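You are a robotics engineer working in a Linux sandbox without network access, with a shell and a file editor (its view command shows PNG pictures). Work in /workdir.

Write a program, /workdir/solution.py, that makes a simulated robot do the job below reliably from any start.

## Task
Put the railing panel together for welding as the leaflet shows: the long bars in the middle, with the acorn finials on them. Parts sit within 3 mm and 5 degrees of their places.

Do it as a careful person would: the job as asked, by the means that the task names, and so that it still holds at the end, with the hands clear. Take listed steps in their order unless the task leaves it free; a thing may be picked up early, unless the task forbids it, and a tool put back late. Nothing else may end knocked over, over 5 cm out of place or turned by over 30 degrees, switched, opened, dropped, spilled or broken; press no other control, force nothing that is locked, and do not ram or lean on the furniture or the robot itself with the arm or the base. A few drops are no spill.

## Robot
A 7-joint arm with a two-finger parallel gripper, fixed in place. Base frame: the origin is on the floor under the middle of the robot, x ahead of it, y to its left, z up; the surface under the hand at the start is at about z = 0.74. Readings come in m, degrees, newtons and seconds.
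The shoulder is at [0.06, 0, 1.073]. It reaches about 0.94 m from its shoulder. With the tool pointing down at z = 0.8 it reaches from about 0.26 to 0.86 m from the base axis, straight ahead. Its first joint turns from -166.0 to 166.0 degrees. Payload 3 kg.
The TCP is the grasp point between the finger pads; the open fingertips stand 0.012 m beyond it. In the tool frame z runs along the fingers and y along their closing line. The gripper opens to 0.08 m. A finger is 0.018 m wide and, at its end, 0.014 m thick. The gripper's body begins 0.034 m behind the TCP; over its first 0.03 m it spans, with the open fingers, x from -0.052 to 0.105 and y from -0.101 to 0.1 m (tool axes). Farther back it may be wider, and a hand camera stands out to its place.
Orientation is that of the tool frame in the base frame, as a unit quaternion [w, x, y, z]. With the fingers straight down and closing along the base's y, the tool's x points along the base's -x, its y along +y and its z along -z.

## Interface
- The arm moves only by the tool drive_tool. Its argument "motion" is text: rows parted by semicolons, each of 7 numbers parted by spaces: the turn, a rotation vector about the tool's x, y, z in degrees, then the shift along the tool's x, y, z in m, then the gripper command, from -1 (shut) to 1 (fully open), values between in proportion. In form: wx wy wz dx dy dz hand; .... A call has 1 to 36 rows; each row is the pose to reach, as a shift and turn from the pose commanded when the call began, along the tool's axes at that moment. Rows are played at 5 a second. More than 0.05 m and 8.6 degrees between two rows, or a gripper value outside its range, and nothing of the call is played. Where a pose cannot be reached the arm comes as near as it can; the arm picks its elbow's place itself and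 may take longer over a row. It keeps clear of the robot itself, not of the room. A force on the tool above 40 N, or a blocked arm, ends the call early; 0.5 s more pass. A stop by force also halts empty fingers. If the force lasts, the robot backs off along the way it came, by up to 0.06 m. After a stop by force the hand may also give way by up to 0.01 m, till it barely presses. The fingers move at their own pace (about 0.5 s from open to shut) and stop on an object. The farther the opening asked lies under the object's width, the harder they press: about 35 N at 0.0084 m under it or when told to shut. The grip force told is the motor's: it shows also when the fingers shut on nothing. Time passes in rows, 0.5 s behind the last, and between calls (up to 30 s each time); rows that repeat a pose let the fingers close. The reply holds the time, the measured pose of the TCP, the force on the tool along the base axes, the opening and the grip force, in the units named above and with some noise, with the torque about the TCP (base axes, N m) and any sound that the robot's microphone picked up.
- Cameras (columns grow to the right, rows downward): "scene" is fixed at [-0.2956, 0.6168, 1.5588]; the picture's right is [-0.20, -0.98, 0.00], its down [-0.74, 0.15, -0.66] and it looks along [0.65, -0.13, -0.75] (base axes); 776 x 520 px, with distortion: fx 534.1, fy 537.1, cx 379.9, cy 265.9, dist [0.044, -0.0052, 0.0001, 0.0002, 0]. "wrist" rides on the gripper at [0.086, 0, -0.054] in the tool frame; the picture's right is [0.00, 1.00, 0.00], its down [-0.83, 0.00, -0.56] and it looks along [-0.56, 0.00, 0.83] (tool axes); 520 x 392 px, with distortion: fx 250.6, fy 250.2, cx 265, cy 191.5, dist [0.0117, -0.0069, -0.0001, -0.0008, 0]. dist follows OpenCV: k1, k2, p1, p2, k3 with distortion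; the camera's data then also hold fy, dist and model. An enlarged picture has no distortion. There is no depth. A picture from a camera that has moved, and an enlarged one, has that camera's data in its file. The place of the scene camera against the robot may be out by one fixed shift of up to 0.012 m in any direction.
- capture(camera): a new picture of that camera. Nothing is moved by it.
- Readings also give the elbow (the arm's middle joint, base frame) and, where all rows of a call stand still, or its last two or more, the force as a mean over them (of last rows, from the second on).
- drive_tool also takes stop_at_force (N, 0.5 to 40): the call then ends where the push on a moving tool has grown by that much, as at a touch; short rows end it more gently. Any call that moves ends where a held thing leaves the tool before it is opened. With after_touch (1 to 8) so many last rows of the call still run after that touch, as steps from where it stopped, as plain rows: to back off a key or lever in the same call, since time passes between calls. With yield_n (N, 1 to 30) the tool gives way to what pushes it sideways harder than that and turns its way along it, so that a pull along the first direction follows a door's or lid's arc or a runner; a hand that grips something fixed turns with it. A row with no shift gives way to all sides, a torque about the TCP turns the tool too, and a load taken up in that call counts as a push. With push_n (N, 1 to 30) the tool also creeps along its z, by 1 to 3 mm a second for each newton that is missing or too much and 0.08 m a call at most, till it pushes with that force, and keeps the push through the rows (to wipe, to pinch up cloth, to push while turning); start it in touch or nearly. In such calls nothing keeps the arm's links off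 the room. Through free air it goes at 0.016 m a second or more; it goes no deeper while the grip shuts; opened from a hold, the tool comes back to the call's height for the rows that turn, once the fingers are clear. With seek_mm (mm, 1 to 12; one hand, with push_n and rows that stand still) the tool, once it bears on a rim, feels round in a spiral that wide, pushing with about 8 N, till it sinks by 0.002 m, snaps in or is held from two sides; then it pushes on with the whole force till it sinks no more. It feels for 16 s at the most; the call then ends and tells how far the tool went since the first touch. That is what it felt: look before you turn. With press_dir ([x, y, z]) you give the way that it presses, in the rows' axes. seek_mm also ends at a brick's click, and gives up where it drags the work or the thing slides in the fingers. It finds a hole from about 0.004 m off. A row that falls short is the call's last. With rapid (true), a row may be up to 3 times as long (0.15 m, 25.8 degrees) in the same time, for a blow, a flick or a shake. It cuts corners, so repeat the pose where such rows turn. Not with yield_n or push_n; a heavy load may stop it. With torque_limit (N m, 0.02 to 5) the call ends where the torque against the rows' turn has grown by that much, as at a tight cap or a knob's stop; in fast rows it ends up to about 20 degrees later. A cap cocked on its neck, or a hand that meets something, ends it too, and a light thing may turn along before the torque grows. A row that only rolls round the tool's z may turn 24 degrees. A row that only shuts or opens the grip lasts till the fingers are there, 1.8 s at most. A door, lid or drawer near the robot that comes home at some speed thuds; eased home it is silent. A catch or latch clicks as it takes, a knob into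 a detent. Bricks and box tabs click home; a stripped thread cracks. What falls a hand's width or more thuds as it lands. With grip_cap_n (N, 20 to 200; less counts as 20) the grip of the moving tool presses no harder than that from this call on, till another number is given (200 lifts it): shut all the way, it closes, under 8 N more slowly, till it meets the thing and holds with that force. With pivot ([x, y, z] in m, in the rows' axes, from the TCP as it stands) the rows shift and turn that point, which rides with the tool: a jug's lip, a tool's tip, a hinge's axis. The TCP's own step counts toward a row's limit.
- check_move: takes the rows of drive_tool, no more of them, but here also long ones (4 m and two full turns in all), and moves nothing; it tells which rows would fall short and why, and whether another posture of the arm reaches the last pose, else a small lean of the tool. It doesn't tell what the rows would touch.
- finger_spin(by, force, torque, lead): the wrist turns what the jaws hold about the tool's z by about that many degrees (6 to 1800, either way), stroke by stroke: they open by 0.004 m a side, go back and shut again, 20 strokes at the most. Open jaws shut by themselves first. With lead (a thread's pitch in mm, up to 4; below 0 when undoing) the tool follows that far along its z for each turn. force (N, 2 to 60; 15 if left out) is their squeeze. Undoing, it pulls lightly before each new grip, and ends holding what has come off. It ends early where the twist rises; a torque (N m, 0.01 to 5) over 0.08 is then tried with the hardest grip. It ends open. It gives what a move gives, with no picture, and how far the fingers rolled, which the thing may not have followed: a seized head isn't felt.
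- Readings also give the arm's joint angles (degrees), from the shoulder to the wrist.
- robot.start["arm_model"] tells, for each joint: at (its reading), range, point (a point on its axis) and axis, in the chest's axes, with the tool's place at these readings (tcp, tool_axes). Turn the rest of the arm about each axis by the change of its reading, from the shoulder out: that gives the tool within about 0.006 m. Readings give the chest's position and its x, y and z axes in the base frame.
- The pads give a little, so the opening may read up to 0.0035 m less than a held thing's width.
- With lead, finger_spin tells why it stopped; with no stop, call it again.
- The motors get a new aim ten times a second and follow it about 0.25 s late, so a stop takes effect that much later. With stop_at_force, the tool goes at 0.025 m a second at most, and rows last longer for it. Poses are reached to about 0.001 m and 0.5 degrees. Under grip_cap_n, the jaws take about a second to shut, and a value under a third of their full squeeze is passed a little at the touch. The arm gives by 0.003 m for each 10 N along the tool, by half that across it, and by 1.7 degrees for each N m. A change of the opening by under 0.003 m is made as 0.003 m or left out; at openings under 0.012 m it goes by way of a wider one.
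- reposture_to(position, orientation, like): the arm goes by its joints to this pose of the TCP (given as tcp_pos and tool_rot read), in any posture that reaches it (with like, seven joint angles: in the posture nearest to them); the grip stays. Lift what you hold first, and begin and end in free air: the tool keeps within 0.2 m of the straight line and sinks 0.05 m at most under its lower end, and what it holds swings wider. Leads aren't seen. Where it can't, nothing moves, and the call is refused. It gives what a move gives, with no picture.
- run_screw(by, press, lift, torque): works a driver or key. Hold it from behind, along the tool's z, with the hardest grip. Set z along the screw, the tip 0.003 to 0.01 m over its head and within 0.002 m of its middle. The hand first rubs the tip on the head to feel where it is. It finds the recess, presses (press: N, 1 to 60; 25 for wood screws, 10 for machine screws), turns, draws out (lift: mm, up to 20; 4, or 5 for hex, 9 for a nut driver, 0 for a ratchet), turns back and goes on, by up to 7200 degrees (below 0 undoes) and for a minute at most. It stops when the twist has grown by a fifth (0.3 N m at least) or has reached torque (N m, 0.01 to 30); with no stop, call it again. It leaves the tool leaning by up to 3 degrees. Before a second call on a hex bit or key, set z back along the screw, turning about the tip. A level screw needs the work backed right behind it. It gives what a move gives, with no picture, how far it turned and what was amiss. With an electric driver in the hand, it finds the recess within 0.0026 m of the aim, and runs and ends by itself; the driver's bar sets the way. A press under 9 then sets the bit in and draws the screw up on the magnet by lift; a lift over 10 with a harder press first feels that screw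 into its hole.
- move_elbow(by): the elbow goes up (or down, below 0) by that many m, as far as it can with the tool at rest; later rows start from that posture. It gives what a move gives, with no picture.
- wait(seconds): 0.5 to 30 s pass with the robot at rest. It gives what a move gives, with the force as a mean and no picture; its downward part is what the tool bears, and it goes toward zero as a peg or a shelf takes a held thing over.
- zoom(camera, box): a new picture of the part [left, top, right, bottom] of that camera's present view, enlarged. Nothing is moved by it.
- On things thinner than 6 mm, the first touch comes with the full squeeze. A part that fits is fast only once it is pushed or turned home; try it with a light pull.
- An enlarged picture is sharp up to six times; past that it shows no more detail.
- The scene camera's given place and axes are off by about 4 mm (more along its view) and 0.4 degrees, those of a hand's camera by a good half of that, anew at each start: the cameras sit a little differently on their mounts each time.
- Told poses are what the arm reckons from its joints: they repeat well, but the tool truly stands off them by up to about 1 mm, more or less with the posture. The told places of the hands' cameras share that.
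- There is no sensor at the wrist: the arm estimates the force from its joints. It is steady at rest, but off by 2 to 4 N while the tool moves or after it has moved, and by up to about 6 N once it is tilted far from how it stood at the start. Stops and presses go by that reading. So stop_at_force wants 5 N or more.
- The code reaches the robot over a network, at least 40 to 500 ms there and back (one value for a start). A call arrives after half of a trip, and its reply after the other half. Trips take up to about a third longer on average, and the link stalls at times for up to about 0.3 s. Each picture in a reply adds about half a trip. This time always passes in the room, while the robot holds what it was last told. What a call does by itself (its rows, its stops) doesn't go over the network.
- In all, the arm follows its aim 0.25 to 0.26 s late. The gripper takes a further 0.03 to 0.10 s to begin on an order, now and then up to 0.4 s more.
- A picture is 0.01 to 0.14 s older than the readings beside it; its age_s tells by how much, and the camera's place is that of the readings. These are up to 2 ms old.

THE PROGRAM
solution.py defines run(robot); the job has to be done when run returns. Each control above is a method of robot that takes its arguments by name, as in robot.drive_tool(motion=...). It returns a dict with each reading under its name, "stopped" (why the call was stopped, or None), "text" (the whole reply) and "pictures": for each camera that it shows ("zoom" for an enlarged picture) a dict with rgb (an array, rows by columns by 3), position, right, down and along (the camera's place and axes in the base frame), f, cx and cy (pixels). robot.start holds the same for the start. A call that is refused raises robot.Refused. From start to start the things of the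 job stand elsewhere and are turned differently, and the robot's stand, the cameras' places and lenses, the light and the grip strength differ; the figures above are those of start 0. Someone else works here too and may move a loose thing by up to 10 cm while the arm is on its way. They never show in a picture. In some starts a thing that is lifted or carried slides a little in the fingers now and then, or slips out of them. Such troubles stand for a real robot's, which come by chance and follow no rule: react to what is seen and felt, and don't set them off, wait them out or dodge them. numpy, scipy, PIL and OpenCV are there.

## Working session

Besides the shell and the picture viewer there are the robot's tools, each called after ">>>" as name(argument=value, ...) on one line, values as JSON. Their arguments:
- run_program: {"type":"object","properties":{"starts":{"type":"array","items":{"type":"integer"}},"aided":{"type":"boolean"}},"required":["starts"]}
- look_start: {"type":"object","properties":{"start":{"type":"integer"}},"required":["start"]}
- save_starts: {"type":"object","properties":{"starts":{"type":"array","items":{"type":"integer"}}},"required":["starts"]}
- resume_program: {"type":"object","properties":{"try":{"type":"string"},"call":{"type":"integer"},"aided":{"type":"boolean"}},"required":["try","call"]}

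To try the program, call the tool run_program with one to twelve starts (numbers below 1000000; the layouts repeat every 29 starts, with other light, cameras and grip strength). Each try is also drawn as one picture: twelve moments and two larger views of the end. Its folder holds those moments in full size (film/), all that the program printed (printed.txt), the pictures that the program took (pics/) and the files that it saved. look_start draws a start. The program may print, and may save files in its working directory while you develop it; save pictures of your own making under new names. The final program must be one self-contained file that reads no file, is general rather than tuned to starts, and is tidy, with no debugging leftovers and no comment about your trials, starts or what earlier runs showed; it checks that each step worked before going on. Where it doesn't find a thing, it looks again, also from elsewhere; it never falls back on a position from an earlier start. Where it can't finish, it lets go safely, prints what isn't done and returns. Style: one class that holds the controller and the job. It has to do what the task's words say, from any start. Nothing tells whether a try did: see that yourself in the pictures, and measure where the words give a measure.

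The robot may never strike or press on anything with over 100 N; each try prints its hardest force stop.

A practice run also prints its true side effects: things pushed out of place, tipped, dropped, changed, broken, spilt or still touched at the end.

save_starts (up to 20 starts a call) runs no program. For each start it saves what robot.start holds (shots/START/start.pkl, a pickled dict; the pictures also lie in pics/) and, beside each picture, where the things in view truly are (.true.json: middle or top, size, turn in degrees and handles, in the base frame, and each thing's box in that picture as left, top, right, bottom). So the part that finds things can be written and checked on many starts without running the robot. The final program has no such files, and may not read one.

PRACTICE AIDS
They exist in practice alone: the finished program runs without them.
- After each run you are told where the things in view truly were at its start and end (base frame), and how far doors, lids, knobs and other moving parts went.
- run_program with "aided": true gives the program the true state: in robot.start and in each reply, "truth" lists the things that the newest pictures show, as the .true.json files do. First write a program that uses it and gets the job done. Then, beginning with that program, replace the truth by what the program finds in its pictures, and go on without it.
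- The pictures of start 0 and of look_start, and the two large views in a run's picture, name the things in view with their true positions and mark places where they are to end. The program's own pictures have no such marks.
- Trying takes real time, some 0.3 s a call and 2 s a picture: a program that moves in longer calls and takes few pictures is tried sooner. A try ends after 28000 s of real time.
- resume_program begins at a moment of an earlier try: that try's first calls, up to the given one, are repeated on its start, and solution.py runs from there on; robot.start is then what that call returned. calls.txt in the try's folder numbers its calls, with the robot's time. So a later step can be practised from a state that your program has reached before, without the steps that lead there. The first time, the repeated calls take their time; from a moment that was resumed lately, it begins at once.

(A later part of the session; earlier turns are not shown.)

```bash
cd /workdir && cat src/geo.py src/shapes.py src/body.py
```

```text
import itertools
from types import SimpleNamespace as Record

import cv2
import numpy as np
from scipy import ndimage
from scipy.optimize import least_squares
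from scipy.spatial.transform import Rotation

UP = np.array([0.0, 0.0, 1.0])
SHOULDER = np.array([0.06, 0.0, 1.073])
UPPER_ARM, FOREARM, WRIST_OFFSET, WRIST_TO_TCP = 0.3266, 0.3928, 0.088, 0.207


def unit(v):
    return v / np.maximum(np.linalg.norm(v, axis=-1, keepdims=True), 1e-12)


def turn(vector):
    """Rotation matrix of a rotation vector in radians."""
    return cv2.Rodrigues(np.asarray(vector, float))[0]


def turn_vector(matrix):
    return Rotation.from_matrix(matrix).as_rotvec()


def level(heading):
    """Level unit vector at a heading in degrees."""
    return np.array([np.cos(np.radians(heading)), np.sin(np.radians(heading)), 0.0])


def heading_of(v):
    return float(np.degrees(np.arctan2(v[1], v[0])))


def angle_between(a, b):
    return float(np.degrees(np.arccos(np.clip(a @ b, -1, 1))))


def swing(a, b):
    """The least turn that brings one direction onto another."""
    return turn(unit(np.cross(a, b)) * np.radians(angle_between(a, b)))


def wrap(angle, period=360.0):
    return (angle + period / 2) % period - period / 2


def pointing(heading, pitch=0.0, roll=0.0):
    """Tool axes with the camera side toward `heading`; a positive pitch swings the fingertips that way."""
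    x = level(heading)
    straight = np.column_stack([x, np.cross(-UP, x), -UP])
    return straight @ turn([np.radians(roll), 0, 0]) @ turn([0, np.radians(pitch), 0])


def bearing(p):
    return heading_of(p - SHOULDER)


def attitude(axes):
    """Heading, pitch and roll of tool axes, as `pointing` takes them."""
    heading, roll = heading_of(axes[:, 1]) + 90, -np.degrees(np.arcsin(axes[2, 1]))
    x, _, z = pointing(heading, 0, roll).T
    return np.array([heading, np.degrees(np.arctan2(axes[:, 2] @ x, axes[:, 2] @ z)), roll])


def posture(p, axes):
    """How the arm stands, with its elbow up, at a tool pose."""
    z = axes[:, 2]
    back = p - WRIST_TO_TCP * z
    forearm = level(bearing(back)) - 0.3 * UP
    for _ in range(4):
        offset = unit(forearm - (forearm @ z) * z)
        wrist = back - WRIST_OFFSET * offset
        stretch = np.linalg.norm(wrist - SHOULDER)
        out = (wrist - SHOULDER) / stretch
        over = unit(UP - out[2] * out)
        span = min(stretch, UPPER_ARM + FOREARM)
        along = (UPPER_ARM ** 2 - FOREARM ** 2 + span ** 2) / (2 * span)
        elbow = SHOULDER + along * out + np.sqrt(max(UPPER_ARM ** 2 - along ** 2, 0.0)) * over
        link = unit(wrist - elbow)
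        forearm = 0.978 * link - 0.21 * unit(UP - link[2] * link)
    left = unit(np.cross(forearm, z) * np.sign(forearm @ offset))
    return Record(elbow=elbow, wrist=wrist, stretch=stretch, forearm=forearm, offset=offset, left=left,
                  twist=angle_between(left, level(bearing(wrist) + 90)), bend=angle_between(forearm, z),
                  spin=wrap(np.degrees(np.arctan2(offset @ axes[:, 1], -offset @ axes[:, 0])) + 45))


def radius_of(p):
    """Level distance from the axis about which the arm swings."""
    return float(np.hypot(*(p - SHOULDER)[:2]))


def polar(heading, radius, z):
    return np.append((SHOULDER + radius * level(heading))[:2], z)
def box(low, high, rounding=0.0, bore=0.0):
    """A box. Its edges along x may be rounded, and it may be drilled for the bars."""
    low, high = np.array(low, float), np.array(high, float)
    return Record(round=False, centre=(low + high) / 2, half=(high - low) / 2, rounding=rounding, bore=bore)


def circle_edges(centre, radius, below, above, sharp, count=48):
    """Edges round a level circle between two faces, each given by its (outward, upward) normal."""
    out = np.array([level(a) for a in (np.arange(count) + 0.5) * 360 / count])
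    faces = [n[0] * out + n[1] * UP for n in (below, above)]
    return np.column_stack([centre + radius * out, np.cross(UP, out), *faces, np.full(count, sharp)])


def line_edges(a, b, one, other, sharp, step=0.004):
    """Edges along a straight line between two faces."""
    a, b = np.array(a, float), np.array(b, float)
    count = max(1, round(np.linalg.norm(b - a) / step))
    points = a + np.outer((np.arange(count) + 0.5) / count, b - a)
    return np.column_stack([points, np.tile([*unit(b - a), *one, *other, sharp], (count, 1))])


def turned_shape(profile, tone, bore=0.0, socket=0.0, step=0.002):
    """A body of revolution about z from its outer (radius, height) profile in mm, centred on its middle."""
    profile = np.array(profile, float) / 1000
    profile[:, 1] -= profile[-1, 1] / 2
    run = unit(np.diff(profile, axis=0))
    normals = [(0, -1), *np.column_stack([run[:, 1], -run[:, 0]]), (0, 1)]
    edges = []
    for (r, z), below, above in zip(profile, normals, normals[1:]):
        edges.append(circle_edges(z * UP, r, below, above, np.dot(below, above) < 0.85))
    for (r0, z0), (r1, z1), n in zip(profile, profile[1:], normals[1:]):
        for a in np.arange(0, 360, 7.5):
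            faces = [n[0] * level(a + side) + n[1] * UP for side in (-3.75, 3.75)]
            edges.append(line_edges(r0 * level(a) + z0 * UP, r1 * level(a) + z1 * UP, *faces, False, step))
    half = profile[-1, 1]
    if bore or socket:
        edges.append(circle_edges(-half * UP, bore or socket, (0, -1), (-1, 0), True))
    if bore:
        edges.append(circle_edges(half * UP, bore, (0, 1), (-1, 0), True))
    solid = Record(round=True, radii=profile[:, 0], heights=profile[:, 1], bore=bore)
    size, edges = np.array([profile[:, 0].max(), profile[:, 0].max(), half]), np.vstack(edges)
    return Record(solids=[solid], edges=edges, skin=edges[::2, :3], tone=tone, half=size, reach=np.linalg.norm(size[1:]))


def box_edges(solid):
    edges, rounding = [], solid.rounding
    for axis in range(3):
        along, one, other = np.roll(np.eye(3), -axis, axis=0)
        for a, b in itertools.product((one, -one), (other, -other)):
            middle, span = solid.centre + (a + b) * solid.half, along * solid.half
            if axis or not rounding:
                edges.append(line_edges(middle - span, middle + span, a, b, True))
                continue
            fan = [a * np.cos(t) + b * np.sin(t) for t in np.linspace(0, np.pi / 2, 7)]
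            for n0, n1 in zip(fan, fan[1:]):
                point = middle + rounding * (unit(n0 + n1) - a - b)
                edges.append(line_edges(point - span, point + span, n0, n1, False))
    return edges


def block_shape(boxes, tone):
    """A body of boxes, the first of which may be a drilled tube."""
    tube, edges = boxes[0], [edge for solid in boxes for edge in box_edges(solid)]
    for x in HOLES if tube.bore else ():
        for side in (-1, 1):
            edges.append(circle_edges(tube.centre + [x, 0, side * tube.half[2]], tube.bore, (0, side), (0, side), True))
    skin = [solid.centre + solid.half * np.array(list(itertools.product(*(np.linspace(-1, 1, int(h / 0.004) + 2) for h in solid.half))))
            for solid in boxes]
    size = np.max([np.abs(solid.centre) + solid.half for solid in boxes], axis=0)
    return Record(solids=boxes, edges=np.vstack(edges), skin=np.vstack(skin), tone=tone, half=size, reach=np.linalg.norm(size))


def bar_shape(length):
    return turned_shape([(6.3, 0), (8, 2), (8, length - 2), (6.3, length)], "steel", bore=0.006, step=0.004)


PITCH = 0.066
HOLES = PITCH * np.array([-1.5, -0.5, 0.5, 1.5])
RACK_HOLES = 0.05 * np.array([-1.5, -0.5, 0.5, 1.5])
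SOCKET = [(12, 0), (12, 16.5), (7, 21)]
BALL = [(14 * np.sin(a), 33 - 14 * np.cos(a)) for a in np.radians(np.linspace(32, 177, 16))]
ACORN = [(11, 22.5), (13, 25), (13.5, 28.5), (12.9, 33), (11.2, 38), (8.7, 42), (5.2, 46), (1.9, 49)]
SHAPES = {
    "long bar": bar_shape(180),
    "short bar": bar_shape(152),
    "sleeve": turned_shape([(11.7, 0), (12.5, 0.8), (12.5, 24.2), (11.7, 25)], "steel", bore=0.0086),
    "ring": turned_shape([(24, 0), (24, 20)], "black", bore=0.0215),
    "ball finial": turned_shape(SOCKET + BALL, "black", socket=0.0086),
    "acorn finial": turned_shape(SOCKET + ACORN, "brass", socket=0.0086),
    "rail": block_shape([box([-0.125, -0.015, -0.0075], [0.125, 0.015, 0.0075], 0.002, 0.0085)], "steel"),
    "base": block_shape([box([-0.14, -0.02, 0.006], [0.14, 0.02, 0.036], 0.003, 0.008), box([-0.14, -0.06, 0], [-0.1, 0.06, 0.006]),
                         box([0.1, -0.06, 0], [0.14, 0.06, 0.006])], "steel"),
    "rack": block_shape([box([-0.1, -0.023, 0], [0.1, 0.023, 0.03])], "wood"),
    "tray": block_shape([box([-0.11, -0.032, 0], [0.11, 0.032, 0.015])], "wood"),
    "unknown": turned_shape([(20, 0), (20, 60)], "any"),
    "leaflet": block_shape([box([-0.21, 0, 0], [0.21, 0.003, 0.297])], "paper"),
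}


def thing(kind, p, axes=np.eye(3), shape=None):
    return Record(kind=kind, shape=shape or SHAPES[kind], p=np.array(p, float), axes=np.array(axes, float))


def moved(body, p, axes=None):
    return thing(body.kind, p, body.axes if axes is None else axes, body.shape)


def distance(body, points, hollow=False):
    """Signed distance of points from a body; never more than the true one."""
    local = (points - body.p) @ body.axes
    gaps = []
    for solid in body.shape.solids:
        if solid.round:
            r, z = np.hypot(local[..., 0], local[..., 1]), local[..., 2]
            side, end = r - np.interp(z, solid.heights, solid.radii), np.abs(z) - solid.heights[-1]
            if hollow and solid.bore:
                side = np.maximum(side, solid.bore - r)
            over = np.stack([side, end], axis=-1)
        else:
            over = np.abs(local - solid.centre) - solid.half
            corner = over[..., 1:] + solid.rounding
            side = np.linalg.norm(np.maximum(corner, 0), axis=-1) + np.minimum(corner.max(axis=-1), 0) - solid.rounding
            if hollow and solid.bore:
                side = np.maximum(side, solid.bore - np.hypot(np.abs(local[..., :1] - HOLES).min(axis=-1), local[..., 1]))
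            over = np.stack([side, over[..., 0]], axis=-1)
        gaps.append(np.linalg.norm(np.maximum(over, 0), axis=-1) + np.minimum(over.max(axis=-1), 0))
    return np.min(gaps, axis=0)


def loose_shape(boxes):
    size = np.max([np.abs(solid.centre) + solid.half for solid in boxes], axis=0)
    return Record(solids=boxes, half=size, reach=np.linalg.norm(size))




def tops(bodies):
    """Points on the bodies' upper sides: the highest in each 2 mm square."""
    points = np.vstack([np.zeros((0, 3))] + [body.p + body.shape.skin @ body.axes.T for body in bodies])
    points = points[np.argsort(-points[:, 2])]
    return points[np.unique(np.round(points[:, :2] / 0.002) @ [1, 10000], return_index=True)[1]]


def spans(*rows):
    """Boxes as (box, low or high, axis) in m, from rows of x, y and z ranges in mm."""
    return np.array(rows, float).reshape(-1, 3, 2).transpose(0, 2, 1) / 1000


FINGER = spans((-9, 9, 0, 14, -9, 12), (-9.5, 9.5, 6, 23, -20, -7), (-10.5, 10.5, 12, 29, -36, -17))
PALM = spans((-20, 20, -101, 101, -52, -34), (-24, 24, -102, 102, -75, -52), (-32, 32, -104, 104, -125, -75),
             (-52, -28, -17, 17, -86, -44.5), (68, 105, -15, 15, -80, -47), (80, 98, -15, 15, -47, -38),
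             (30, 75, -6, 6, -110, -72), (-46, 46, -90, 46, -160, -105))
WRIST = spans((-50, 135, -50, 56, -82, 52))
LOWER_ARM = spans((-55, 55, 30, 130, -170, 52), (-58, 58, -58, 100, -400, -170))
CORNERS = np.array(list(itertools.product((0, 1), repeat=3)))


def finger_boxes(narrowest, widest, margin=0.0):
    """The room, in tool axes, that the fingers take between two openings, with a margin on all but their inner faces."""
    right = FINGER + [[-margin, narrowest / 2, -margin], [margin, widest / 2 + margin, min(margin, 0.004)]]
    left = right.copy()
    left[:, :, 1] = -right[:, ::-1, 1]
    return np.vstack([left, right])


def grown(boxes, margin):
    return boxes + [[-margin], [margin]]


def arm_frames(p, axes, margin):
    """The wrist and the forearm as (origin, axes, boxes)."""
    arm = posture(p, axes)
    return [(arm.wrist, np.column_stack([arm.offset, arm.left, axes[:, 2]]), grown(WRIST, margin)),
            (arm.wrist, np.column_stack([np.cross(arm.left, arm.forearm), arm.left, arm.forearm]), grown(LOWER_ARM, margin))]


def headroom(frames, points):
    """How far boxes, given as (origin, axes, boxes), can sink till they meet one of the points; below 0 if they must rise."""
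    room = np.inf
    for origin, axes, boxes in frames:
        corners = origin + boxes[:, CORNERS, range(3)].reshape(-1, 3) @ axes.T
        under = points[((points > corners.min(axis=0)) & (points < corners.max(axis=0)))[:, :2].all(axis=1)]
        rise = np.where(np.abs(axes[2]) < 1e-9, 1e-9, axes[2])
        reaches = (boxes[None] - ((under - origin) @ axes)[:, None, None]) / rise
        enter, leave = reaches.min(axis=2).max(axis=2), reaches.max(axis=2).min(axis=2)
        room = min(room, enter[enter <= leave].min(initial=np.inf))
    return room


def lowest(p, axes, boxes):
    return p[2] + (boxes[:, CORNERS, range(3)] @ axes[2]).min()
```

```bash
cd /workdir && cat src/main.py | head -420
```

```text
class Setback(Exception):
    """A step did not work, and the table has to be looked over before the next attempt."""


class PanelBuilder:
    """Drives the arm and builds the railing panel."""

    TABLE_HEIGHT = 0.74
    SMALL_PARTS = ("sleeve", "ring", "ball finial", "acorn finial")

    def __init__(self, robot):
        self.robot = robot
        self.read(robot.start)
        self.aim, self.opening = (self.p, self.axes), 0.08
        camera = robot.start["pictures"]["wrist"]
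        self.lens = Record(eye=(camera["position"] - self.p) @ self.axes, f=camera["f"], centre=np.array([camera["cx"], camera["cy"]]),
                           axes=self.axes.T @ np.column_stack([camera[name] for name in ("right", "down", "along")]),
                           size=np.array(camera["rgb"].shape[1::-1]))
        self.mount, self.floor = np.zeros(6), self.TABLE_HEIGHT
        self.table = self.base = self.load = None
        self.fixtures, self.loose, self.placed, self.surveys = [], [], [], 0

    # Moving

    def read(self, reply):
        w, x, y, z = reply["tool_rot"]
        self.p, self.axes = np.array(reply["tcp_pos"]), Rotation.from_quat([x, y, z, w]).as_matrix()
        self.width, self.elbow = reply["width"], np.array(reply["elbow"])

    def play(self, poses, step=0.04, **options):
        """Goes through poses in steps of at most the given length; false if a force ended that early."""
        rows, (p, axes) = [], self.aim
        for next_p, next_axes in poses:
            rotation = turn_vector(axes.T @ next_axes)
            count = int(max(np.linalg.norm(next_p - p) / step, np.degrees(np.linalg.norm(rotation)) / 8.2)) + 1
            rows += [(p + (next_p - p) * t, axes @ turn(rotation * t)) for t in np.arange(1, count + 1) / count]
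            p, axes = next_p, next_axes
        while rows:
            p, axes = self.aim
            count = 1
            while count < min(len(rows), 36) and np.linalg.norm(turn_vector(axes.T @ rows[count][1])) < 2.9:
                count += 1
            batch, rows = rows[:count], rows[count:]
            numbers = [[*np.degrees(turn_vector(axes.T @ a)), *((q - p) @ axes), self.opening / 0.04 - 1] for q, a in batch]
            reply = self.robot.drive_tool(motion="; ".join(" ".join(f"{n:.5f}" for n in row) for row in numbers), **options)
            self.read(reply)
            astray = np.linalg.norm(self.p - batch[-1][0]) > 0.012 or np.linalg.norm(turn_vector(self.axes.T @ batch[-1][1])) > 0.07
            self.aim = (self.p, self.axes) if reply["stopped"] or astray else batch[-1]
            if self.load and (self.width < 0.008 or "left the tool" in str(reply["stopped"])):
                kind, self.load = self.load.kind, None
                raise Setback(f"the {kind} slipped out of the fingers")
            if reply["stopped"] or astray:
                return False
        return True

    def go(self, *poses, step=0.04):
        """Goes through poses in free air and comes to rest at the last."""
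        if not self.play([*poses, poses[-1]], step):
            raise Setback("the arm was stopped on its way")

    def feel(self, p, axes, force=9):
        """Creeps to a pose; false if it met something before."""
        return self.play([(p, axes)], 0.005, stop_at_force=force)

    def set_opening(self, opening):
        self.opening = opening
        self.play([self.aim])

    def safe_height(self, p, axes, points):
        """The least height at which the arm, and what it holds, pass well over everything at a place."""
        margin, widest = 0.02, max(self.width, self.opening)
        frames = [(p, axes, np.vstack([finger_boxes(-2 * margin, widest + 2 * margin, margin) + [[0], [1]] * UP * 0.012, grown(PALM, margin)]))]
        if self.load:
            half = self.load.shape.half
            frames.append((p + axes @ self.load.p, axes @ self.load.axes, grown(np.array([[-half, half]]), margin)))
        over_table = self.floor + 0.01 - min(lowest(*frame) for frame in frames)
        return p[2] + max(over_table, -headroom(frames + arm_frames(p, axes, margin), points))

    def fly(self, p, axes):
        """Rises, swings round the robot over all that is in the way, and ends at a pose or as far above it as is safe."""
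        ends = [self.aim, (p, axes)]
        places = np.array([[bearing(q), radius_of(q)] for q, _ in ends])
        attitudes = np.array([attitude(a) for _, a in ends])
        attitudes[:, 0] = places[:, 0] + 225 + wrap(attitudes[:, 0] - places[:, 0] - 225)
        if abs(attitudes[1, 0] - attitudes[0, 0]) > 40:
            attitudes = np.array([attitudes[0], attitudes[0] * [1, 0, 0], attitudes[1] * [1, 0, 0], attitudes[1]])
        turned = np.append(0, np.cumsum(np.linalg.norm(np.diff(attitudes, axis=0), axis=1) + 1e-3))
        length = np.hypot(np.radians(places[1, 0] - places[0, 0]) * places[:, 1].max(), places[1, 1] - places[0, 1])
        progress = np.linspace(0, 1, int(max(length / 0.03, turned[-1] / 7.5)) + 2)
        points, route, needs = tops(self.obstacles()), [], []
        for t in progress:
            angle, radius = places[0] + t * (places[1] - places[0])
            lean = pointing(*(np.interp(t * turned[-1], turned, column) for column in attitudes.T))
            q = polar(angle, radius, self.aim[0][2] + t * (p[2] - self.aim[0][2]))
            while 0 < t < 1 and posture(q, lean).stretch > 0.7:
                q = q - 0.005 * level(angle)
            route.append((q, lean))
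            needs.append(max(self.safe_height(q, lean, points), q[2]))
        needs = ndimage.maximum_filter1d(needs, 3) if len(needs) > 2 else np.full(2, max(needs))
        heights = np.minimum(np.maximum.accumulate(needs), np.maximum.accumulate(needs[::-1])[::-1])
        self.go(*[(np.append(q[:2], z), lean) for (q, lean), z in zip(route[:1] + route, [heights[0], *heights])])
        if self.elbow[2] < posture(self.p, self.axes).elbow[2] - 0.02:
            self.read(self.robot.move_elbow(by=0.2))

    def travel(self, p, axes):
        """Flies over a pose whose way down is known to be free, and sinks to it."""
        self.fly(p, axes)
        if self.aim[0][2] > p[2] + 1e-4:
            self.go((p, axes), step=0.025)

    # Seeing

    def look(self, target=None, radius=0.0):
        """A wrist picture: the whole view, or enlarged to a radius around a target."""
        size = self.lens.size
        centre, half = size / 2, size / 2
        if target is not None:
            pixel, depth = project(self.lens, (target - self.p) @ self.axes)
            half = half * np.clip(radius * self.lens.f / depth / half[1], 1 / 6, 1)
            centre = np.clip(pixel, half, size - half)
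        reply = self.robot.zoom(camera="wrist", box=[int(round(n)) for n in (*(centre - half), *(centre + half))])
        return wrist_view(reply["pictures"]["zoom"], self.mount, self.p, self.axes, self.width)

    def seat(self, place):
        """The part as it sits at a place in the panel."""
        return thing(place.kind, self.base.p + self.base.axes @ place.centre, self.base.axes @ place.axes)

    def panel(self):
        return [self.base, *map(self.seat, self.placed)] if self.base else []

    def obstacles(self, without=None):
        return self.fixtures + self.panel() + [part for part in self.loose if part is not without]

    def carried(self):
        """The held part where it is now."""
        return moved(self.load, self.p + self.axes @ self.load.p, self.axes @ self.load.axes)

    def sweep(self):
        """Pictures of the whole table from above, taken from other places each time."""
        radius, offset = ((0.58, 0), (0.66, 11), (0.5, -6), (0.62, 5))[self.surveys % 4]
        self.surveys += 1
        first, views = bearing(self.base.p if self.base else self.p) + offset, []
        for way, rows in ((-1, slice(0, 50)), (1, slice(60, 170))):
            for angle in first + 22 * way * np.arange(way > 0, 6):
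                self.fly(polar(angle, radius, self.floor + 0.33), pointing(angle + 270, 22))
                views.append(self.look())
                if (blueness(views[-1])[rows] > 0.3).mean() < 0.2 or abs(angle) > 130:
                    break
        return views

    def find_fixtures(self, views):
        """Finds the table, the leaflet and the base."""
        self.table = find_table(views, self.floor)
        self.fixtures = find_leaflet(views, self.table)
        if self.base and self.refit_base(best_views(views, self.base.p), 0.008):
            return
        found = find_block(thing("base", UP * self.floor), views, self.table, self.fixtures, "steel")
        if not found:
            raise Setback("the base is not to be seen")
        self.base = found[0]

    def refit_base(self, views, window, covers=()):
        """Measures the base again near where it was; false if it is not there."""
        base, share = settle(moved(self.base, np.append(self.base.p[:2], self.floor)), views, [*self.panel()[1:], *covers], window)
        if share > 0.5:
            self.base = base
        return share > 0.5

    def calibrate(self):
        """Finds how the wrist camera sits on its mount from pictures of the base in several attitudes."""
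        views, middle = [], self.base.p + BASE_TOP * UP
        for heading, pitch in ((270, 30), (330, 0), (255, 0), (180, 0), (105, 0), (105, 30)):
            self.fly(middle + 0.21 * UP, pointing(bearing(middle) + heading, pitch))
            views.append(self.look(middle, 0.12))
        mount, base, share = calibrate(self.base, views)
        if share < 0.55:
            raise Setback("the base does not look the same from all sides")
        self.mount, self.base, self.floor = mount, base, base.p[2]

    def examine(self, p):
        """Two enlarged pictures of a place from above."""
        views = []
        for side, inward in ((-1, 0.03), (1, -0.03)):
            radius = np.clip(radius_of(p) - inward, 0.36, 0.7)
            angle = bearing(p) + np.degrees((0.06 + 0.07 * side) / radius)
            self.fly(polar(angle, radius, self.floor + 0.22), pointing(angle + 270, 22))
            views.append(self.look(p, 0.07))
        return views

    def survey(self):
        """Looks over the whole table and notes where everything is."""
        views = self.sweep()
        self.find_fixtures(views)
        if not self.mount.any():
            self.calibrate()
            for view in views:
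                mount_view(view, self.mount)
                view.fields.pop("table")
            self.find_fixtures(views)
        self.loose, table = [], self.table
        for kind in ("tray", "rack"):
            self.fixtures += find_block(thing(kind, UP * table.z), views, table, self.obstacles(), "wood")
        for rack in [body for body in self.fixtures if body.kind == "rack"]:
            self.loose += bars_in(rack, views, table, self.obstacles())
        for rest in (standing("rail", table.z), lying("long bar", table.z), lying("short bar", table.z)):
            for _ in range(self.missing(rest.kind)):
                self.loose += find_block(rest, views, table, self.obstacles(), "steel")
        doubtful = []
        for p in strange_places(views, table, self.obstacles()):
            part, merit = identify(p, best_views(views, p), table, self.obstacles(), self.SMALL_PARTS)
            if merit > 0.68 and not self.taken(part.p):
                self.loose.append(part)
            else:
                doubtful.append(p)
        for p in doubtful[:8]:
            if not self.taken(p):
                self.study(p, self.examine(p))

    def study(self, p, views):
        """Notes what close pictures show around a place: a part, or else something to keep away from."""
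        for seed in strange_places(views, self.table, self.obstacles()):
            if np.linalg.norm(seed - p) < 0.04 and not self.taken(seed):
                part, merit = identify(seed, views, self.table, self.obstacles(), self.SMALL_PARTS)
                if merit > 0.5:
                    self.loose.append(part)
                else:
                    self.fixtures.append(thing("unknown", seed))

    def taken(self, p):
        return any(distance(body, p) < 0.008 for body in self.obstacles())

    def missing(self, kind):
        """How many parts of a kind are neither in the panel nor known to lie about."""
        return sum(place.kind == kind for place in SLOTS) - sum(body.kind == kind for body in self.placed + self.loose)

    # Handling

    def pick(self, move):
        """Takes a part, after a last look at it and at the room around it."""
        part, (p, axes) = move.part, move.pick
        self.opening = gape(move.grip.width)
        self.travel(p + 0.075 * UP, axes)
        view, others = self.look(), self.obstacles(without=part)
        near = neighbours(part.p, others, 0.15)
        seen, share = settle(slide(part, [view], near, FLAT, 0.012)[0], [view], near, 0.003)
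        if share < 0.5 or filled(seen, [view], self.table, near)[0] < 0.6:
            raise Setback(f"the {part.kind} is not where it was")
        if any(np.linalg.norm((q - p)[:2]) < 0.07 for q in strange_places([view], self.table, others + [seen])):
            raise Setback(f"something new lies next to the {part.kind}")
        change = seen.axes @ part.axes.T
        p, axes = seen.p + change @ (p - part.p), change @ axes
        p[2] = max(p[2], move.pick[0][2])
        self.go((p + 0.075 * UP, axes), (p + 0.035 * UP, axes), step=0.02)
        if not self.feel(p, axes, 12):
            raise Setback(f"the hand met something on its way to the {part.kind}")
        self.set_opening(0.0)
        self.loose = [other for other in self.loose if other is not part]
        if abs(self.width + 0.0005 - move.grip.width) > 0.0045:
            raise Setback(f"the fingers did not close on the {part.kind}")
        self.load = moved(part, -move.grip.p @ move.grip.axes, move.grip.axes.T)
        self.go((p + 0.035 * UP, axes), step=0.012)

    def measure_load(self, views):
        """Measures how the held part sits in the fingers."""
        views = [Record(**{**vars(view), "usable": view.frame}) for view in views]
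        x, y, z = self.axes.T
        covers, part = [views[0].hand], self.carried()
        best = (None, 0.0)
        for angles in ((0,), (-3, 3, -7, 7), (-12, 12, -20, 20, -30, 30)):
            for swivel in (turn(y * np.radians(angle)) for angle in angles):
                guess = slide(moved(part, self.p + swivel @ (part.p - self.p), swivel @ part.axes), views, covers, [x, z], 0.007)[0]
                fitted = fit(guess, views, covers, [(x, 0.002), (z, 0.002), (y, 0.001)], [(y, 3), (x, 1), (z, 0.3)], 0.002)
                best = max(best, fitted, key=lambda pair: pair[1])
            if best[1] > 0.62:
                break
        part, share = best
        if share < 0.4:
            raise Setback(f"the {self.load.kind} sits askew in the fingers")
        self.load = moved(part, (part.p - self.p) @ self.axes, self.axes.T @ part.axes)

    def lean_of_bars(self, place, views):
        """How far the tips of the bars that guide a part stand, on average, from straight above their holes."""
        shifts = []
        for k in place.guides:
            bar = thing(BARS[k], self.base.p + self.base.axes @ [HOLES[k], 0, (BAR_FOOT + BAR_TOPS[k]) / 2])
            covers = [body for body in self.panel() if np.linalg.norm(body.p - bar.p) > 0.001] + [self.carried()]
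            tip = part_of(bar, bar.shape.half[2] - 0.02, 1)
            tip, share = fit(slide(tip, views, covers, FLAT, 0.005)[0], views, covers, [(d, 0.003) for d in FLAT] + [(UP, 0.0003)])
            if share > 0.5:
                shifts.append((tip.p - bar.p) * [1, 1, 0])
        return np.mean(shifts, axis=0) if shifts else np.zeros(3)

    def tool_pose(self, goal):
        """The tool pose, nearest to the present one, that puts the held part where a goal is."""
        part = self.carried()
        if part.kind == "rail":
            change = max((axes @ part.axes.T for axes in alike(goal)), key=np.trace)
        else:
            change = swing(part.axes[:, 2], goal.axes[:, 2] * np.sign(part.axes[:, 2] @ goal.axes[:, 2]))
        axes = change @ self.axes
        return goal.p - axes @ self.load.p, axes

    def line_up(self, place, move):
        """Brings the held part just over the way into its place; returns the tool pose at which it is seated."""
        lift = UP * (place.entry + 0.02)
        for _ in range(3):
            planned = move.goal.body
            self.travel(move.release.p + lift, move.release.axes)
            mouth = self.seat(place).p + lift - UP * (np.abs(planned.axes[2]) @ planned.shape.half)
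            views = [self.look()] if place.kind == "rail" else [self.look(), self.look(mouth, 0.04)]
            self.measure_load(views)
            if not self.refit_base(views, 0.005, [self.carried()]):
                raise Setback("the base is not where it was")
            seat = self.seat(place)
            seat = moved(seat, seat.p + self.lean_of_bars(place, views))
            move.release.p, move.release.axes = self.tool_pose(seat)
            if np.linalg.norm(move.release.p + lift - self.p) < 0.008 and np.linalg.norm(turn_vector(self.axes.T @ move.release.axes)) < 0.07:
                return seat
        raise Setback(f"the {place.kind} does not hold still in the fingers")

    def insert(self, place, move):
        """Lowers the held part into its place as far as the hand has room, and lets it go."""
        points = tops(neighbours(move.goal.body.p, self.obstacles(), 0.45))
        for _ in range(4):
            seat = self.line_up(place, move)
            p, axes = move.release.p, move.release.axes
            rise = max(rise_needed(p, axes, (move.grip.width, gape(move.grip.width)), min(move.release.margin, 0.003), points, self.floor), 0)
            if rise > place.fall + 0.004:
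                raise Setback(f"the hand has no room to set the {place.kind} in")
            self.go((p + UP * (place.entry + 0.005), axes))
            part = self.carried()
            mouth = part.p - part.axes[:, 2] * part.axes[2, 2] * part.shape.half[2] * (place.kind != "ring")
            p = p + (seat.p - mouth) * [1, 1, 0]
            self.feel(p + UP * (rise if rise else -0.002), axes)
            if self.p[2] < p[2] + rise + 0.003:
                self.let_go(move.grip)
                return
            self.go((self.aim[0] + 0.01 * UP, self.aim[1]), step=0.01)
        raise Setback(f"the {place.kind} does not go in")

    def let_go(self, grip):
        self.load = None
        self.set_opening(gape(grip.width))
        self.go((self.aim[0] + 0.03 * UP, self.aim[1]), step=0.015)

    def misfit(self, place, views):
        """By how many tolerances the pictures show a part off its place; infinite if they don't show it there."""
        seat = self.seat(place)
        covers = [self.base, *(self.seat(other) for other in self.placed if other is not place)]
        part = slide(seat, views, covers, FLAT, 0.008 if place.kind == "ring" else 0.003)[0]
        turns = [(UP, 5)] if place.kind in ("ring", "rail") else [(d, 1) for d in FLAT]
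        part, share = fit(part, views, covers, [(d, 0.002) for d in FLAT] + [(UP, 0.001)], turns)
        if share < 0.45:
            return np.inf
        return max(np.linalg.norm(part.p - seat.p) / 0.003, np.degrees(np.linalg.norm(turn_vector(part.axes @ seat.axes.T))) / 5)

    def goal(self, place):
        return Record(body=self.seat(place), fall=place.fall, care=place.care)

    def set_down(self, move):
        """Puts the held part down on a free spot of the table."""
        p, axes = move.release.p, move.release.axes
        self.travel(p + 0.04 * UP, axes)
        view = self.look()
        if any(np.linalg.norm((q - p)[:2]) < 0.06 for q in strange_places([view], self.table, self.obstacles() + [self.carried()])):
            raise Setback(f"the spot for the {self.load.kind} is taken")
        self.measure_load([view])
        p, axes = self.tool_pose(move.goal.body)
        self.go((p + 0.025 * UP, axes), step=0.02)
        self.feel(p - 0.002 * UP, axes, 7)
        self.let_go(move.grip)
        self.loose.append(move.goal.body)

    def resting_places(self, part):
        """Goals on free spots of the table, away from the panel, where a part can be taken again with ease."""
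        points = tops(self.obstacles(without=part))[:, :2]
        spots = [polar(bearing(self.base.p) + a, r, 0) for a in range(-80, 81, 4) for r in np.arange(0.44, 0.7, 0.03)]
        rests = [lying(part.kind, self.floor)] if part.kind == "ring" or "bar" in part.kind else [standing(part.kind, self.floor)]
        if part.kind != "rail" and abs(part.axes[2, 2]) < 0.5 and abs(rests[0].axes[2, 2]) > 0.5:
            rests.append(lying(part.kind, self.floor))
        for rest in rests:
            for heading in (90, 270, 135, 45, 225, 315, 0, 180)[:1 if rest.shape.solids[0].round and rest.axes[2, 2] > 0.5 else 8]:
                rated = []
                for spot in spots:
                    body = moved(rest, rest.p + spot, turn(UP * np.radians(bearing(spot) + heading)) @ rest.axes)
                    line = body.p + np.outer(np.linspace(-1, 1, 7), body.axes[:, body.shape.half.argmax()] * body.shape.half.max())
                    room = min(np.linalg.norm(points - line[:, None, :2], axis=2).min(), table_inset(self.table, line).min())
                    apart = distance(self.base, body.p)
                    if room > 0.045:
                        rated.append((min(room, 0.09) + 0.5 * min(apart, 0.2) - 0.1 * np.linalg.norm(body.p - part.p), body))
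                if rated:
                    yield Record(body=max(rated, key=lambda pair: pair[0])[1], fall=0.0, care=0)

    def restage(self, part, good_for=lambda body: True):
        """Moves a part to a spot that serves the purpose better; false if there is no way to."""
        others = self.obstacles(without=part)
        for goal in self.resting_places(part):
            move = plan_move(part, goal, others, others, self.floor)[1]
            if move and good_for(goal.body):
                self.pick(move)
                self.set_down(move)
                return True
        return False

    def plan_for(self, part, place, others):
        return plan_move(part, self.goal(place), others, others, self.floor)

    def make_room(self):
        """Before the bars go up, moves the parts that they would keep the hand from."""
        for part in [part for part in self.loose if "bar" not in part.kind and distance(self.base, part.p) < 0.16]:
            step = max(k for k, place in enumerate(SLOTS) if place.kind == part.kind)
            later = [*self.fixtures, self.base, *map(self.seat, SLOTS[:step])]
            if self.plan_for(part, SLOTS[step], later)[0] > 12:
                self.restage(part, lambda body: self.plan_for(body, SLOTS[step], later)[0] <= 12)

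    def prepare(self, place):
        """The move that brings a part to a place; a part that lies badly, or another one in its way, is put aside first."""
        for _ in range(3):
```

```bash
cd /workdir && sed -n 420,470p src/main.py; cat src/plan.py src/rec.py src/tail.py
```

```text
        for _ in range(3):
            parts = sorted((part for part in self.loose if part.kind == place.kind), key=lambda part: -radius_of(part.p))
            if not parts:
                raise Setback(f"no {place.kind} is to be seen")
            cost, move = np.inf, None
            for part in parts[::-1]:
                cost, move = min((cost, move), self.plan_for(part, place, self.obstacles(without=part)), key=lambda pair: pair[0])
                if cost < 6:
                    break
            if move:
                return move
            if not any(self.restage(part, lambda body: self.plan_for(body, place, self.obstacles(without=part))[1]) for part in parts):
                in_the_way = [other for part in parts for other in neighbours(part.p, self.loose, 0.04) if other.kind != place.kind]
                if not any(self.restage(other) for other in in_the_way):
                    break
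        raise Setback(f"the hand cannot get at the {place.kind}")

    def install(self, place):
        """Brings a part to its place and checks that it sits there."""
        if "bar" in place.kind:
            self.make_room()
        move = self.prepare(place)
        self.pick(move)
        self.insert(place, move)
        self.placed.append(place)
        self.fly(self.aim[0] + 0.04 * UP, self.aim[1])
        seat = self.seat(place)
        views = [self.look(seat.p, seat.shape.reach + 0.03)]
        if self.misfit(place, views) > 1:
            print("misfit", place.kind)

    def recover(self):
        """Gets the hand empty and clear after a setback."""
        self.load = None
        self.set_opening(max(self.opening, min(self.width + 0.016, 0.08)))
        self.go((self.aim[0] + 0.03 * UP, self.aim[1]), step=0.015)

    def build(self):
        setbacks, surveyed = 0, False
        while len(self.placed) < len(SLOTS) and setbacks < 5:
            try:
                if not surveyed:
                    self.survey()
                surveyed = True
                self.install(SLOTS[len(self.placed)])
                setbacks = 0
            except Setback as setback:
                print(f"Setback: {setback}.")
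                setbacks, surveyed = setbacks + 1, False
                self.recover()
        self.fly(polar(bearing(self.p), 0.5, self.floor + 0.33), pointing(bearing(self.p) + 225))


def slot(kind, x, foot, guides=(), fall=0.0):
    """A place in the panel: along the base, height of the part's underside, the bars that guide it, and how far it may slide."""
    axes = turn([np.pi / 2, 0, 0]) if kind == "ring" else np.eye(3)
    centre = np.array([x, 0, foot + np.abs(axes[2]) @ SHAPES[kind].half])
    return Record(kind=kind, centre=centre, axes=axes, guides=guides, fall=fall, care=400 if kind == "ring" else 10,
                  entry=max((BAR_TOPS[k] for k in guides), default=BASE_TOP) - foot)


BASE_TOP, BAR_FOOT = 0.036, 0.008
BARS = ["short bar", "long bar", "long bar", "short bar"]
BAR_TOPS = [BAR_FOOT + 2 * SHAPES[kind].half[2] for kind in BARS]
SLOTS = [*(slot(BARS[k], HOLES[k], BAR_FOOT) for k in (1, 2, 0, 3)),
         *(slot("sleeve", HOLES[k], BASE_TOP, [k], BAR_TOPS[k] - BASE_TOP - 0.012) for k in range(4)),
         slot("rail", 0, 0.061, range(4), 0.088),
         *(slot("ring", HOLES[k] + PITCH / 2, 0.076, [k, k + 1], 0.018) for k in (1, 0, 2)),
         slot("rail", 0, 0.124, range(4), 0.012),
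         *(slot("ball finial", HOLES[k], BAR_TOPS[k] - 0.015, [k]) for k in (0, 3)),
         *(slot("acorn finial", HOLES[k], BAR_TOPS[k] - 0.015, [k]) for k in (1, 2))]


def hold(p, axes, width, cost):
    """A way to hold a part: the tool's pose in the part's axes."""
    return Record(p=np.array(p, float), axes=axes, width=width, cost=cost)


def leaning_holds(heights, width, leans, backs, cost=0.0):
    """Holds across a part's axis: (height on the axis, cost) pairs, leans of the tool, and distances kept short of the axis."""
    return [hold(UP * z - back * pointing(0, lean)[:, 2], pointing(0, lean), width, cost + extra + abs(lean) / 15 + back / 0.005)
            for (z, extra), lean, back in itertools.product(heights, leans, backs)]


def rim_hold(ahead, below, cost):
    """A ring pinched by its faces, with its middle so far ahead of and below the TCP."""
    axes = turn([np.pi / 2, 0, 0]) @ pointing(0)
    return hold(-axes @ [ahead, 0, below], axes, 0.02, cost)


LEANS = (0, 15, -15, 30, -30, 45, -45, -60, 90)
HOLDS = {
    "long bar": leaning_holds([(0.076, 0)], 0.016, LEANS[:-1], (0, 0.013)) + leaning_holds([(0, 0)], 0.016, [90], [0.007]),
    "short bar": leaning_holds([(0.062, 0)], 0.016, LEANS[:-1], (0, 0.013)) + leaning_holds([(0, 0)], 0.016, [90], [0.007]),
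    "sleeve": leaning_holds([(0.004, 0)], 0.025, LEANS, (0, 0.003, 0.007)),
    "ball finial": leaning_holds([(-0.0055, 0), (-0.012, 0.1)], 0.024, LEANS, (0, 0.003, 0.007)),
    "acorn finial": leaning_holds([(-0.0065, 0), (-0.013, 0.1)], 0.024, LEANS, (0, 0.003, 0.007)),
    "rail": [hold([x, 0, 0.01], pointing(0, lean), 0.03, abs(lean) / 10 + abs(x) / 0.01)
             for x in (0, -0.033, 0.033) for lean in (0, 15, -15, 30, -30)],
    "ring": [rim_hold(0, 0.026, 0), rim_hold(0, 0.03, 1), rim_hold(0.013, 0.0295, 1), rim_hold(-0.013, 0.029, 1),
             hold([-0.003, 0, 0.013], pointing(0, 57), 0.048, 5),
             *leaning_holds([(0, 0)], 0.048, (0, 30, 45, 60, 90, -60, -45, -30), [0.008], 1)],
}
SKEWS = [(np.eye(3), 0.0), *((turn(np.radians([roll, 0, yaw])), 3 + abs(roll) / 3 + abs(yaw) / 5)
                             for roll, yaw in ((7, 0), (-7, 0), (13, 0), (-13, 0), (0, 18), (0, -18)))]
MARGINS = ((0.012, 0.0), (0.006, 1.0), (0.003, 2.5), (0.0015, 4.0))


def alike(body):
    """All the attitudes in which a part is the same as in its own."""
    step = {"rail": 180, "ring": 5}.get(body.kind, 15)
    ends = [np.eye(3)] if "finial" in body.kind else [np.eye(3), np.diag([1.0, -1.0, -1.0])]
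    return [body.axes @ turn(UP * np.radians(a)) @ end for a in range(0, 360, step) for end in ends]


def strain(p, axes):
    """How awkward a tool pose is for the arm; infinite if it is out of reach."""
    if axes[2, 2] > -0.45 or abs(axes[2, 1]) > 0.24:
        return np.inf
    arm, tilt = posture(p, axes), angle_between(axes[:, 2], -UP)
    spin = max(abs(arm.spin), abs(wrap(attitude(axes)[0] - bearing(p) - 225)))
    if not (0.27 < arm.stretch < 0.709 and spin < 156 and 14 < arm.bend < 135 and radius_of(arm.wrist) > 0.19):
        return np.inf
    return (max(arm.stretch - 0.69, 0) / 0.015 + max(spin - 110, 0) / 60 + max(30 - arm.bend, 0) / 10 + arm.twist / 90
            + tilt / 25 + (tilt / 35) ** 2 + 10 * abs(axes[2, 1]))


def rise_needed(p, axes, openings, margin, points, floor):
    """How far the hand and arm must rise from a pose to keep a margin from the points and to clear the table."""
    fingers, palm = finger_boxes(*openings, margin), grown(PALM, margin)
    frames = [(p, axes, np.vstack([fingers, palm])), *arm_frames(p, axes, margin + 0.004)]
    under = min(lowest(p, axes, finger_boxes(*openings)) - 0.0015, lowest(p, axes, PALM) - 0.003)
    return max(-headroom(frames, points), floor - under)


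def gape(width):
    """The opening with which the fingers come to a part and leave it."""
    return min(width + 0.016, 0.08)


def clear_of(part, p, axes, openings):
    """Whether the hand can go straight up from a part without touching it."""
    return headroom([(p, axes, np.vstack([finger_boxes(*openings), grown(PALM, 0.002)]))], tops([part])) >= 0


def cheapest(options, judge, limit):
    """The best of (cost, option) pairs below a limit, where judging one gives (further cost, result)."""
    best = (limit, None)
    for cost, option in sorted(options, key=lambda pair: pair[0]):
        if cost >= best[0]:
            break
        extra, result = judge(option, best[0] - cost)
        if cost + extra < best[0]:
            best = (cost + extra, result)
    return best if best[1] else (np.inf, None)


def plan_pick(part, grip, points, floor, limit):
    """The best tool pose at which to take a part with a hold."""
    upright = part.shape.solids[0].round and abs(part.axes[2, 2]) > 0.9
    poses = [(extra, (part.p + axes @ grip.p, axes @ grip.axes @ skew)) for axes in alike(part) if abs((axes @ grip.axes)[2, 1]) < 0.15
             for skew, extra in (SKEWS[:1] if upright else SKEWS) if extra < limit]
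    openings = (gape(grip.width),) * 2

    def judge(pose, _):
        for margin, cost in MARGINS[:3]:
            if rise_needed(*pose, openings, margin, points, floor) <= 0:
                return (cost, pose) if clear_of(part, *pose, openings) else (np.inf, None)
        return np.inf, None

    return cheapest([(extra + strain(*pose), pose) for extra, pose in poses], judge, limit)


def plan_release(goal, grip, points, floor, limit):
    """The best tool pose at which a held part is at its goal, with the margin kept there and the height at which to let go."""
    poses = [(goal.body.p + axes @ grip.p, axes @ grip.axes) for axes in alike(goal.body)]
    openings = (grip.width, gape(grip.width))

    def judge(pose, _):
        best = (np.inf, None)
        for margin, cost in MARGINS:
            rise = max(rise_needed(*pose, openings, margin, points, floor), 0)
            if rise <= goal.fall + 1e-6 and cost + rise * goal.care < best[0]:
                best = (cost + rise * goal.care, Record(p=pose[0], axes=pose[1], margin=margin, rise=rise))
            if rise == 0:
                break
        return best if best[1] and clear_of(goal.body, *pose, (openings[1],) * 2) else (np.inf, None)

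    return cheapest([(strain(*pose), pose) for pose in poses if abs(pose[1][2, 1]) < 0.05], judge, limit)


def plan_move(part, goal, around_part, around_goal, floor):
    """The best way to take a part and bring it to a goal, with its cost."""
    near_part, near_goal = tops(neighbours(part.p, around_part, 0.45)), tops(neighbours(goal.body.p, around_goal, 0.45))

    def judge(grip, limit):
        pick_cost, pick = plan_pick(part, grip, near_part, floor, limit)
        if not pick:
            return np.inf, None
        release_cost, release = plan_release(goal, grip, near_goal, floor, limit - pick_cost)
        return pick_cost + release_cost, Record(part=part, goal=goal, grip=grip, pick=pick, release=release)

    return cheapest([(grip.cost, grip) for grip in HOLDS[part.kind]], judge, 40)


# ---- development only ----
import pickle, time, traceback
class Recorder:
    def __init__(s, robot):
        s._r = robot; s.start = robot.start; s.Refused = robot.Refused; s.log = []; s.last = robot.start; s.tag = ''; s.truth = {}
        s._keep('start', {}, robot.start)
    def _keep(s, name, k, r):
        pics = {c: {a: b for a, b in p.items() if a != 'rgb'} for c, p in r.get('pictures', {}).items()}
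        for c, p in r.get('pictures', {}).items():
            pics[c]['file'] = 'p%03d_%s.png' % (len(s.log), c)
        if 'tcp_pos' in r: s.last = r
        s.log.append(dict(name=name, args=k, tag=s.tag, pics=pics, reply={a: b for a, b in r.items() if a != 'pictures'},
                          tcp=s.last['tcp_pos'], rot=s.last['tool_rot'], width=s.last['width']))
    def __getattr__(s, name):
        f = getattr(s._r, name)
        def call(**k):
            r = f(**k); s._keep(name, k, r); return r
        return call
    def save(s):
        pickle.dump(s.log, open('log.pkl', 'wb'))
def run(robot):
    robot=Recorder(robot)
    import io,contextlib
    buf=io.StringIO();G=globals();t0=time.time()
    np.set_printoptions(precision=1,suppress=True,linewidth=200)
    def desc(b): return '%s %s z%s h%.0f'%(b.kind,np.round(b.p*1e3,1),np.round(b.axes[:,2],2).tolist(),heading_of(b.axes[:,0]))
    def note(*a): print('[%d %.0fs]'%(len(robot.log)-1,robot.last['time_s']),*a)
    def hook(owner,name,before=None,after=None):
        f=getattr(owner,name) if owner else G[name]
        def g(*a,**k):
            old=robot.tag
            if owner and name in TAGS: robot.tag=name
            c=before(*a,**k) if before else None
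            try: r=f(*a,**k)
            finally: robot.tag=old
            if after: after(r,c,*a,**k)
            return r
        if owner: setattr(owner,name,g)
        else: G[name]=g
    TAGS=('sweep','calibrate','examine','pick','line_up','insert','set_down','install','recover','inspect','straighten')
    P=PanelBuilder;S=Record(share=None,worlds=[])
    def keep(r,c,*a,**k): S.share=round(r[1],2)
    hook(None,'fit',after=keep)
    for n in ('sweep','examine','line_up','recover'): hook(P,n)
    hook(P,'calibrate',after=lambda r,c,s:note('mount',s.mount*1e3,desc(s.base)))
    def surveyed(r,c,s):
        note('survey', 'cpu %.0f'%time.process_time(),'missing',{k:s.missing(k) for k in HOLDS if s.missing(k)},[b.kind for b in s.fixtures],desc(s.base))
        print('     ','; '.join('%s%s %.0f %.0f'%(b.kind[:5],'' if (abs(b.axes[2,2])>.9)!=(b.kind=='ring') else '(toppled)',*b.p[:2]*1e3) for b in s.loose))
    hook(P,'survey',after=surveyed)
    hook(P,'study',before=lambda s,p,v:(len(s.loose),len(s.fixtures)),after=lambda r,c,s,p,v:note('study',p*1e3,[desc(b) for b in s.loose[c[0]:]+s.fixtures[c[1]:]],S.share))
    hook(P,'install',before=lambda s,p:note('=====',p.kind,round(p.centre[0],3)))
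    hook(P,'pick',before=lambda s,m:note('pick',desc(m.part),'att',attitude(m.pick[1]),'grip',m.grip.p*1e3,'rel',attitude(m.release.axes),m.release.margin,round(m.release.rise,3)),after=lambda r,c,s,m:note('  gripped',s.width,S.share))
    hook(P,'measure_load',before=lambda s,v:s.load,after=lambda r,c,s,v:note('  load',(s.load.p-c.p)*1e3,np.degrees(turn_vector(s.load.axes@c.axes.T)),S.share))
    hook(P,'refit_base',before=lambda s,*a:s.base,after=lambda r,c,s,*a:note('  base',(s.base.p-c.p)*1e3,S.share))
    hook(P,'lean_of_bars',after=lambda r,c,s,p,v:p.guides and note('  lean',r*1e3,S.share))
    hook(P,'feel',after=lambda r,c,s,p,*a:note('  feel',r,(s.p-p)*1e3,robot.last['ft_force']))
    hook(P,'misfit',after=lambda r,c,s,p,*a:note('  misfit',p.kind,round(r,2),S.share))
    hook(P,'set_down',before=lambda s,m:note('set down',desc(m.goal.body)));hook(P,'insert')
    def played(r,c,s,*a,**k):
        if not r and 'stop_at_force' not in k: note('  STOP',robot.last['stopped'],robot.last['joint angles'],robot.last['ft_force'])
    hook(P,'play',after=played)
    for n in ('inspect','straighten'):
        if hasattr(P,n): hook(P,n)
    def looked(r,c,s,*a,**k): robot.log[-1]['world']=dict(mount=s.mount,things=[(b.kind,b.p,b.axes) for b in s.obstacles()],load=s.load and (s.load.kind,s.load.p,s.load.axes),floor=s.floor,white=s.table and s.table.white)
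    hook(P,'look',after=looked)
    with contextlib.redirect_stdout(buf):
        try: (G.get('job') or (lambda r:PanelBuilder(r).build()))(robot)
        except Exception: traceback.print_exc(file=buf)
        note('end real %.0f cpu %.0f'%(time.time()-t0,time.process_time()))
    open('out.txt','w').write(buf.getvalue()); robot.save()
    print('\n'.join(l for l in buf.getvalue().split('\n') if l.startswith(('Setback','Not done','misfit')) or 'Error' in l)[-600:])
```

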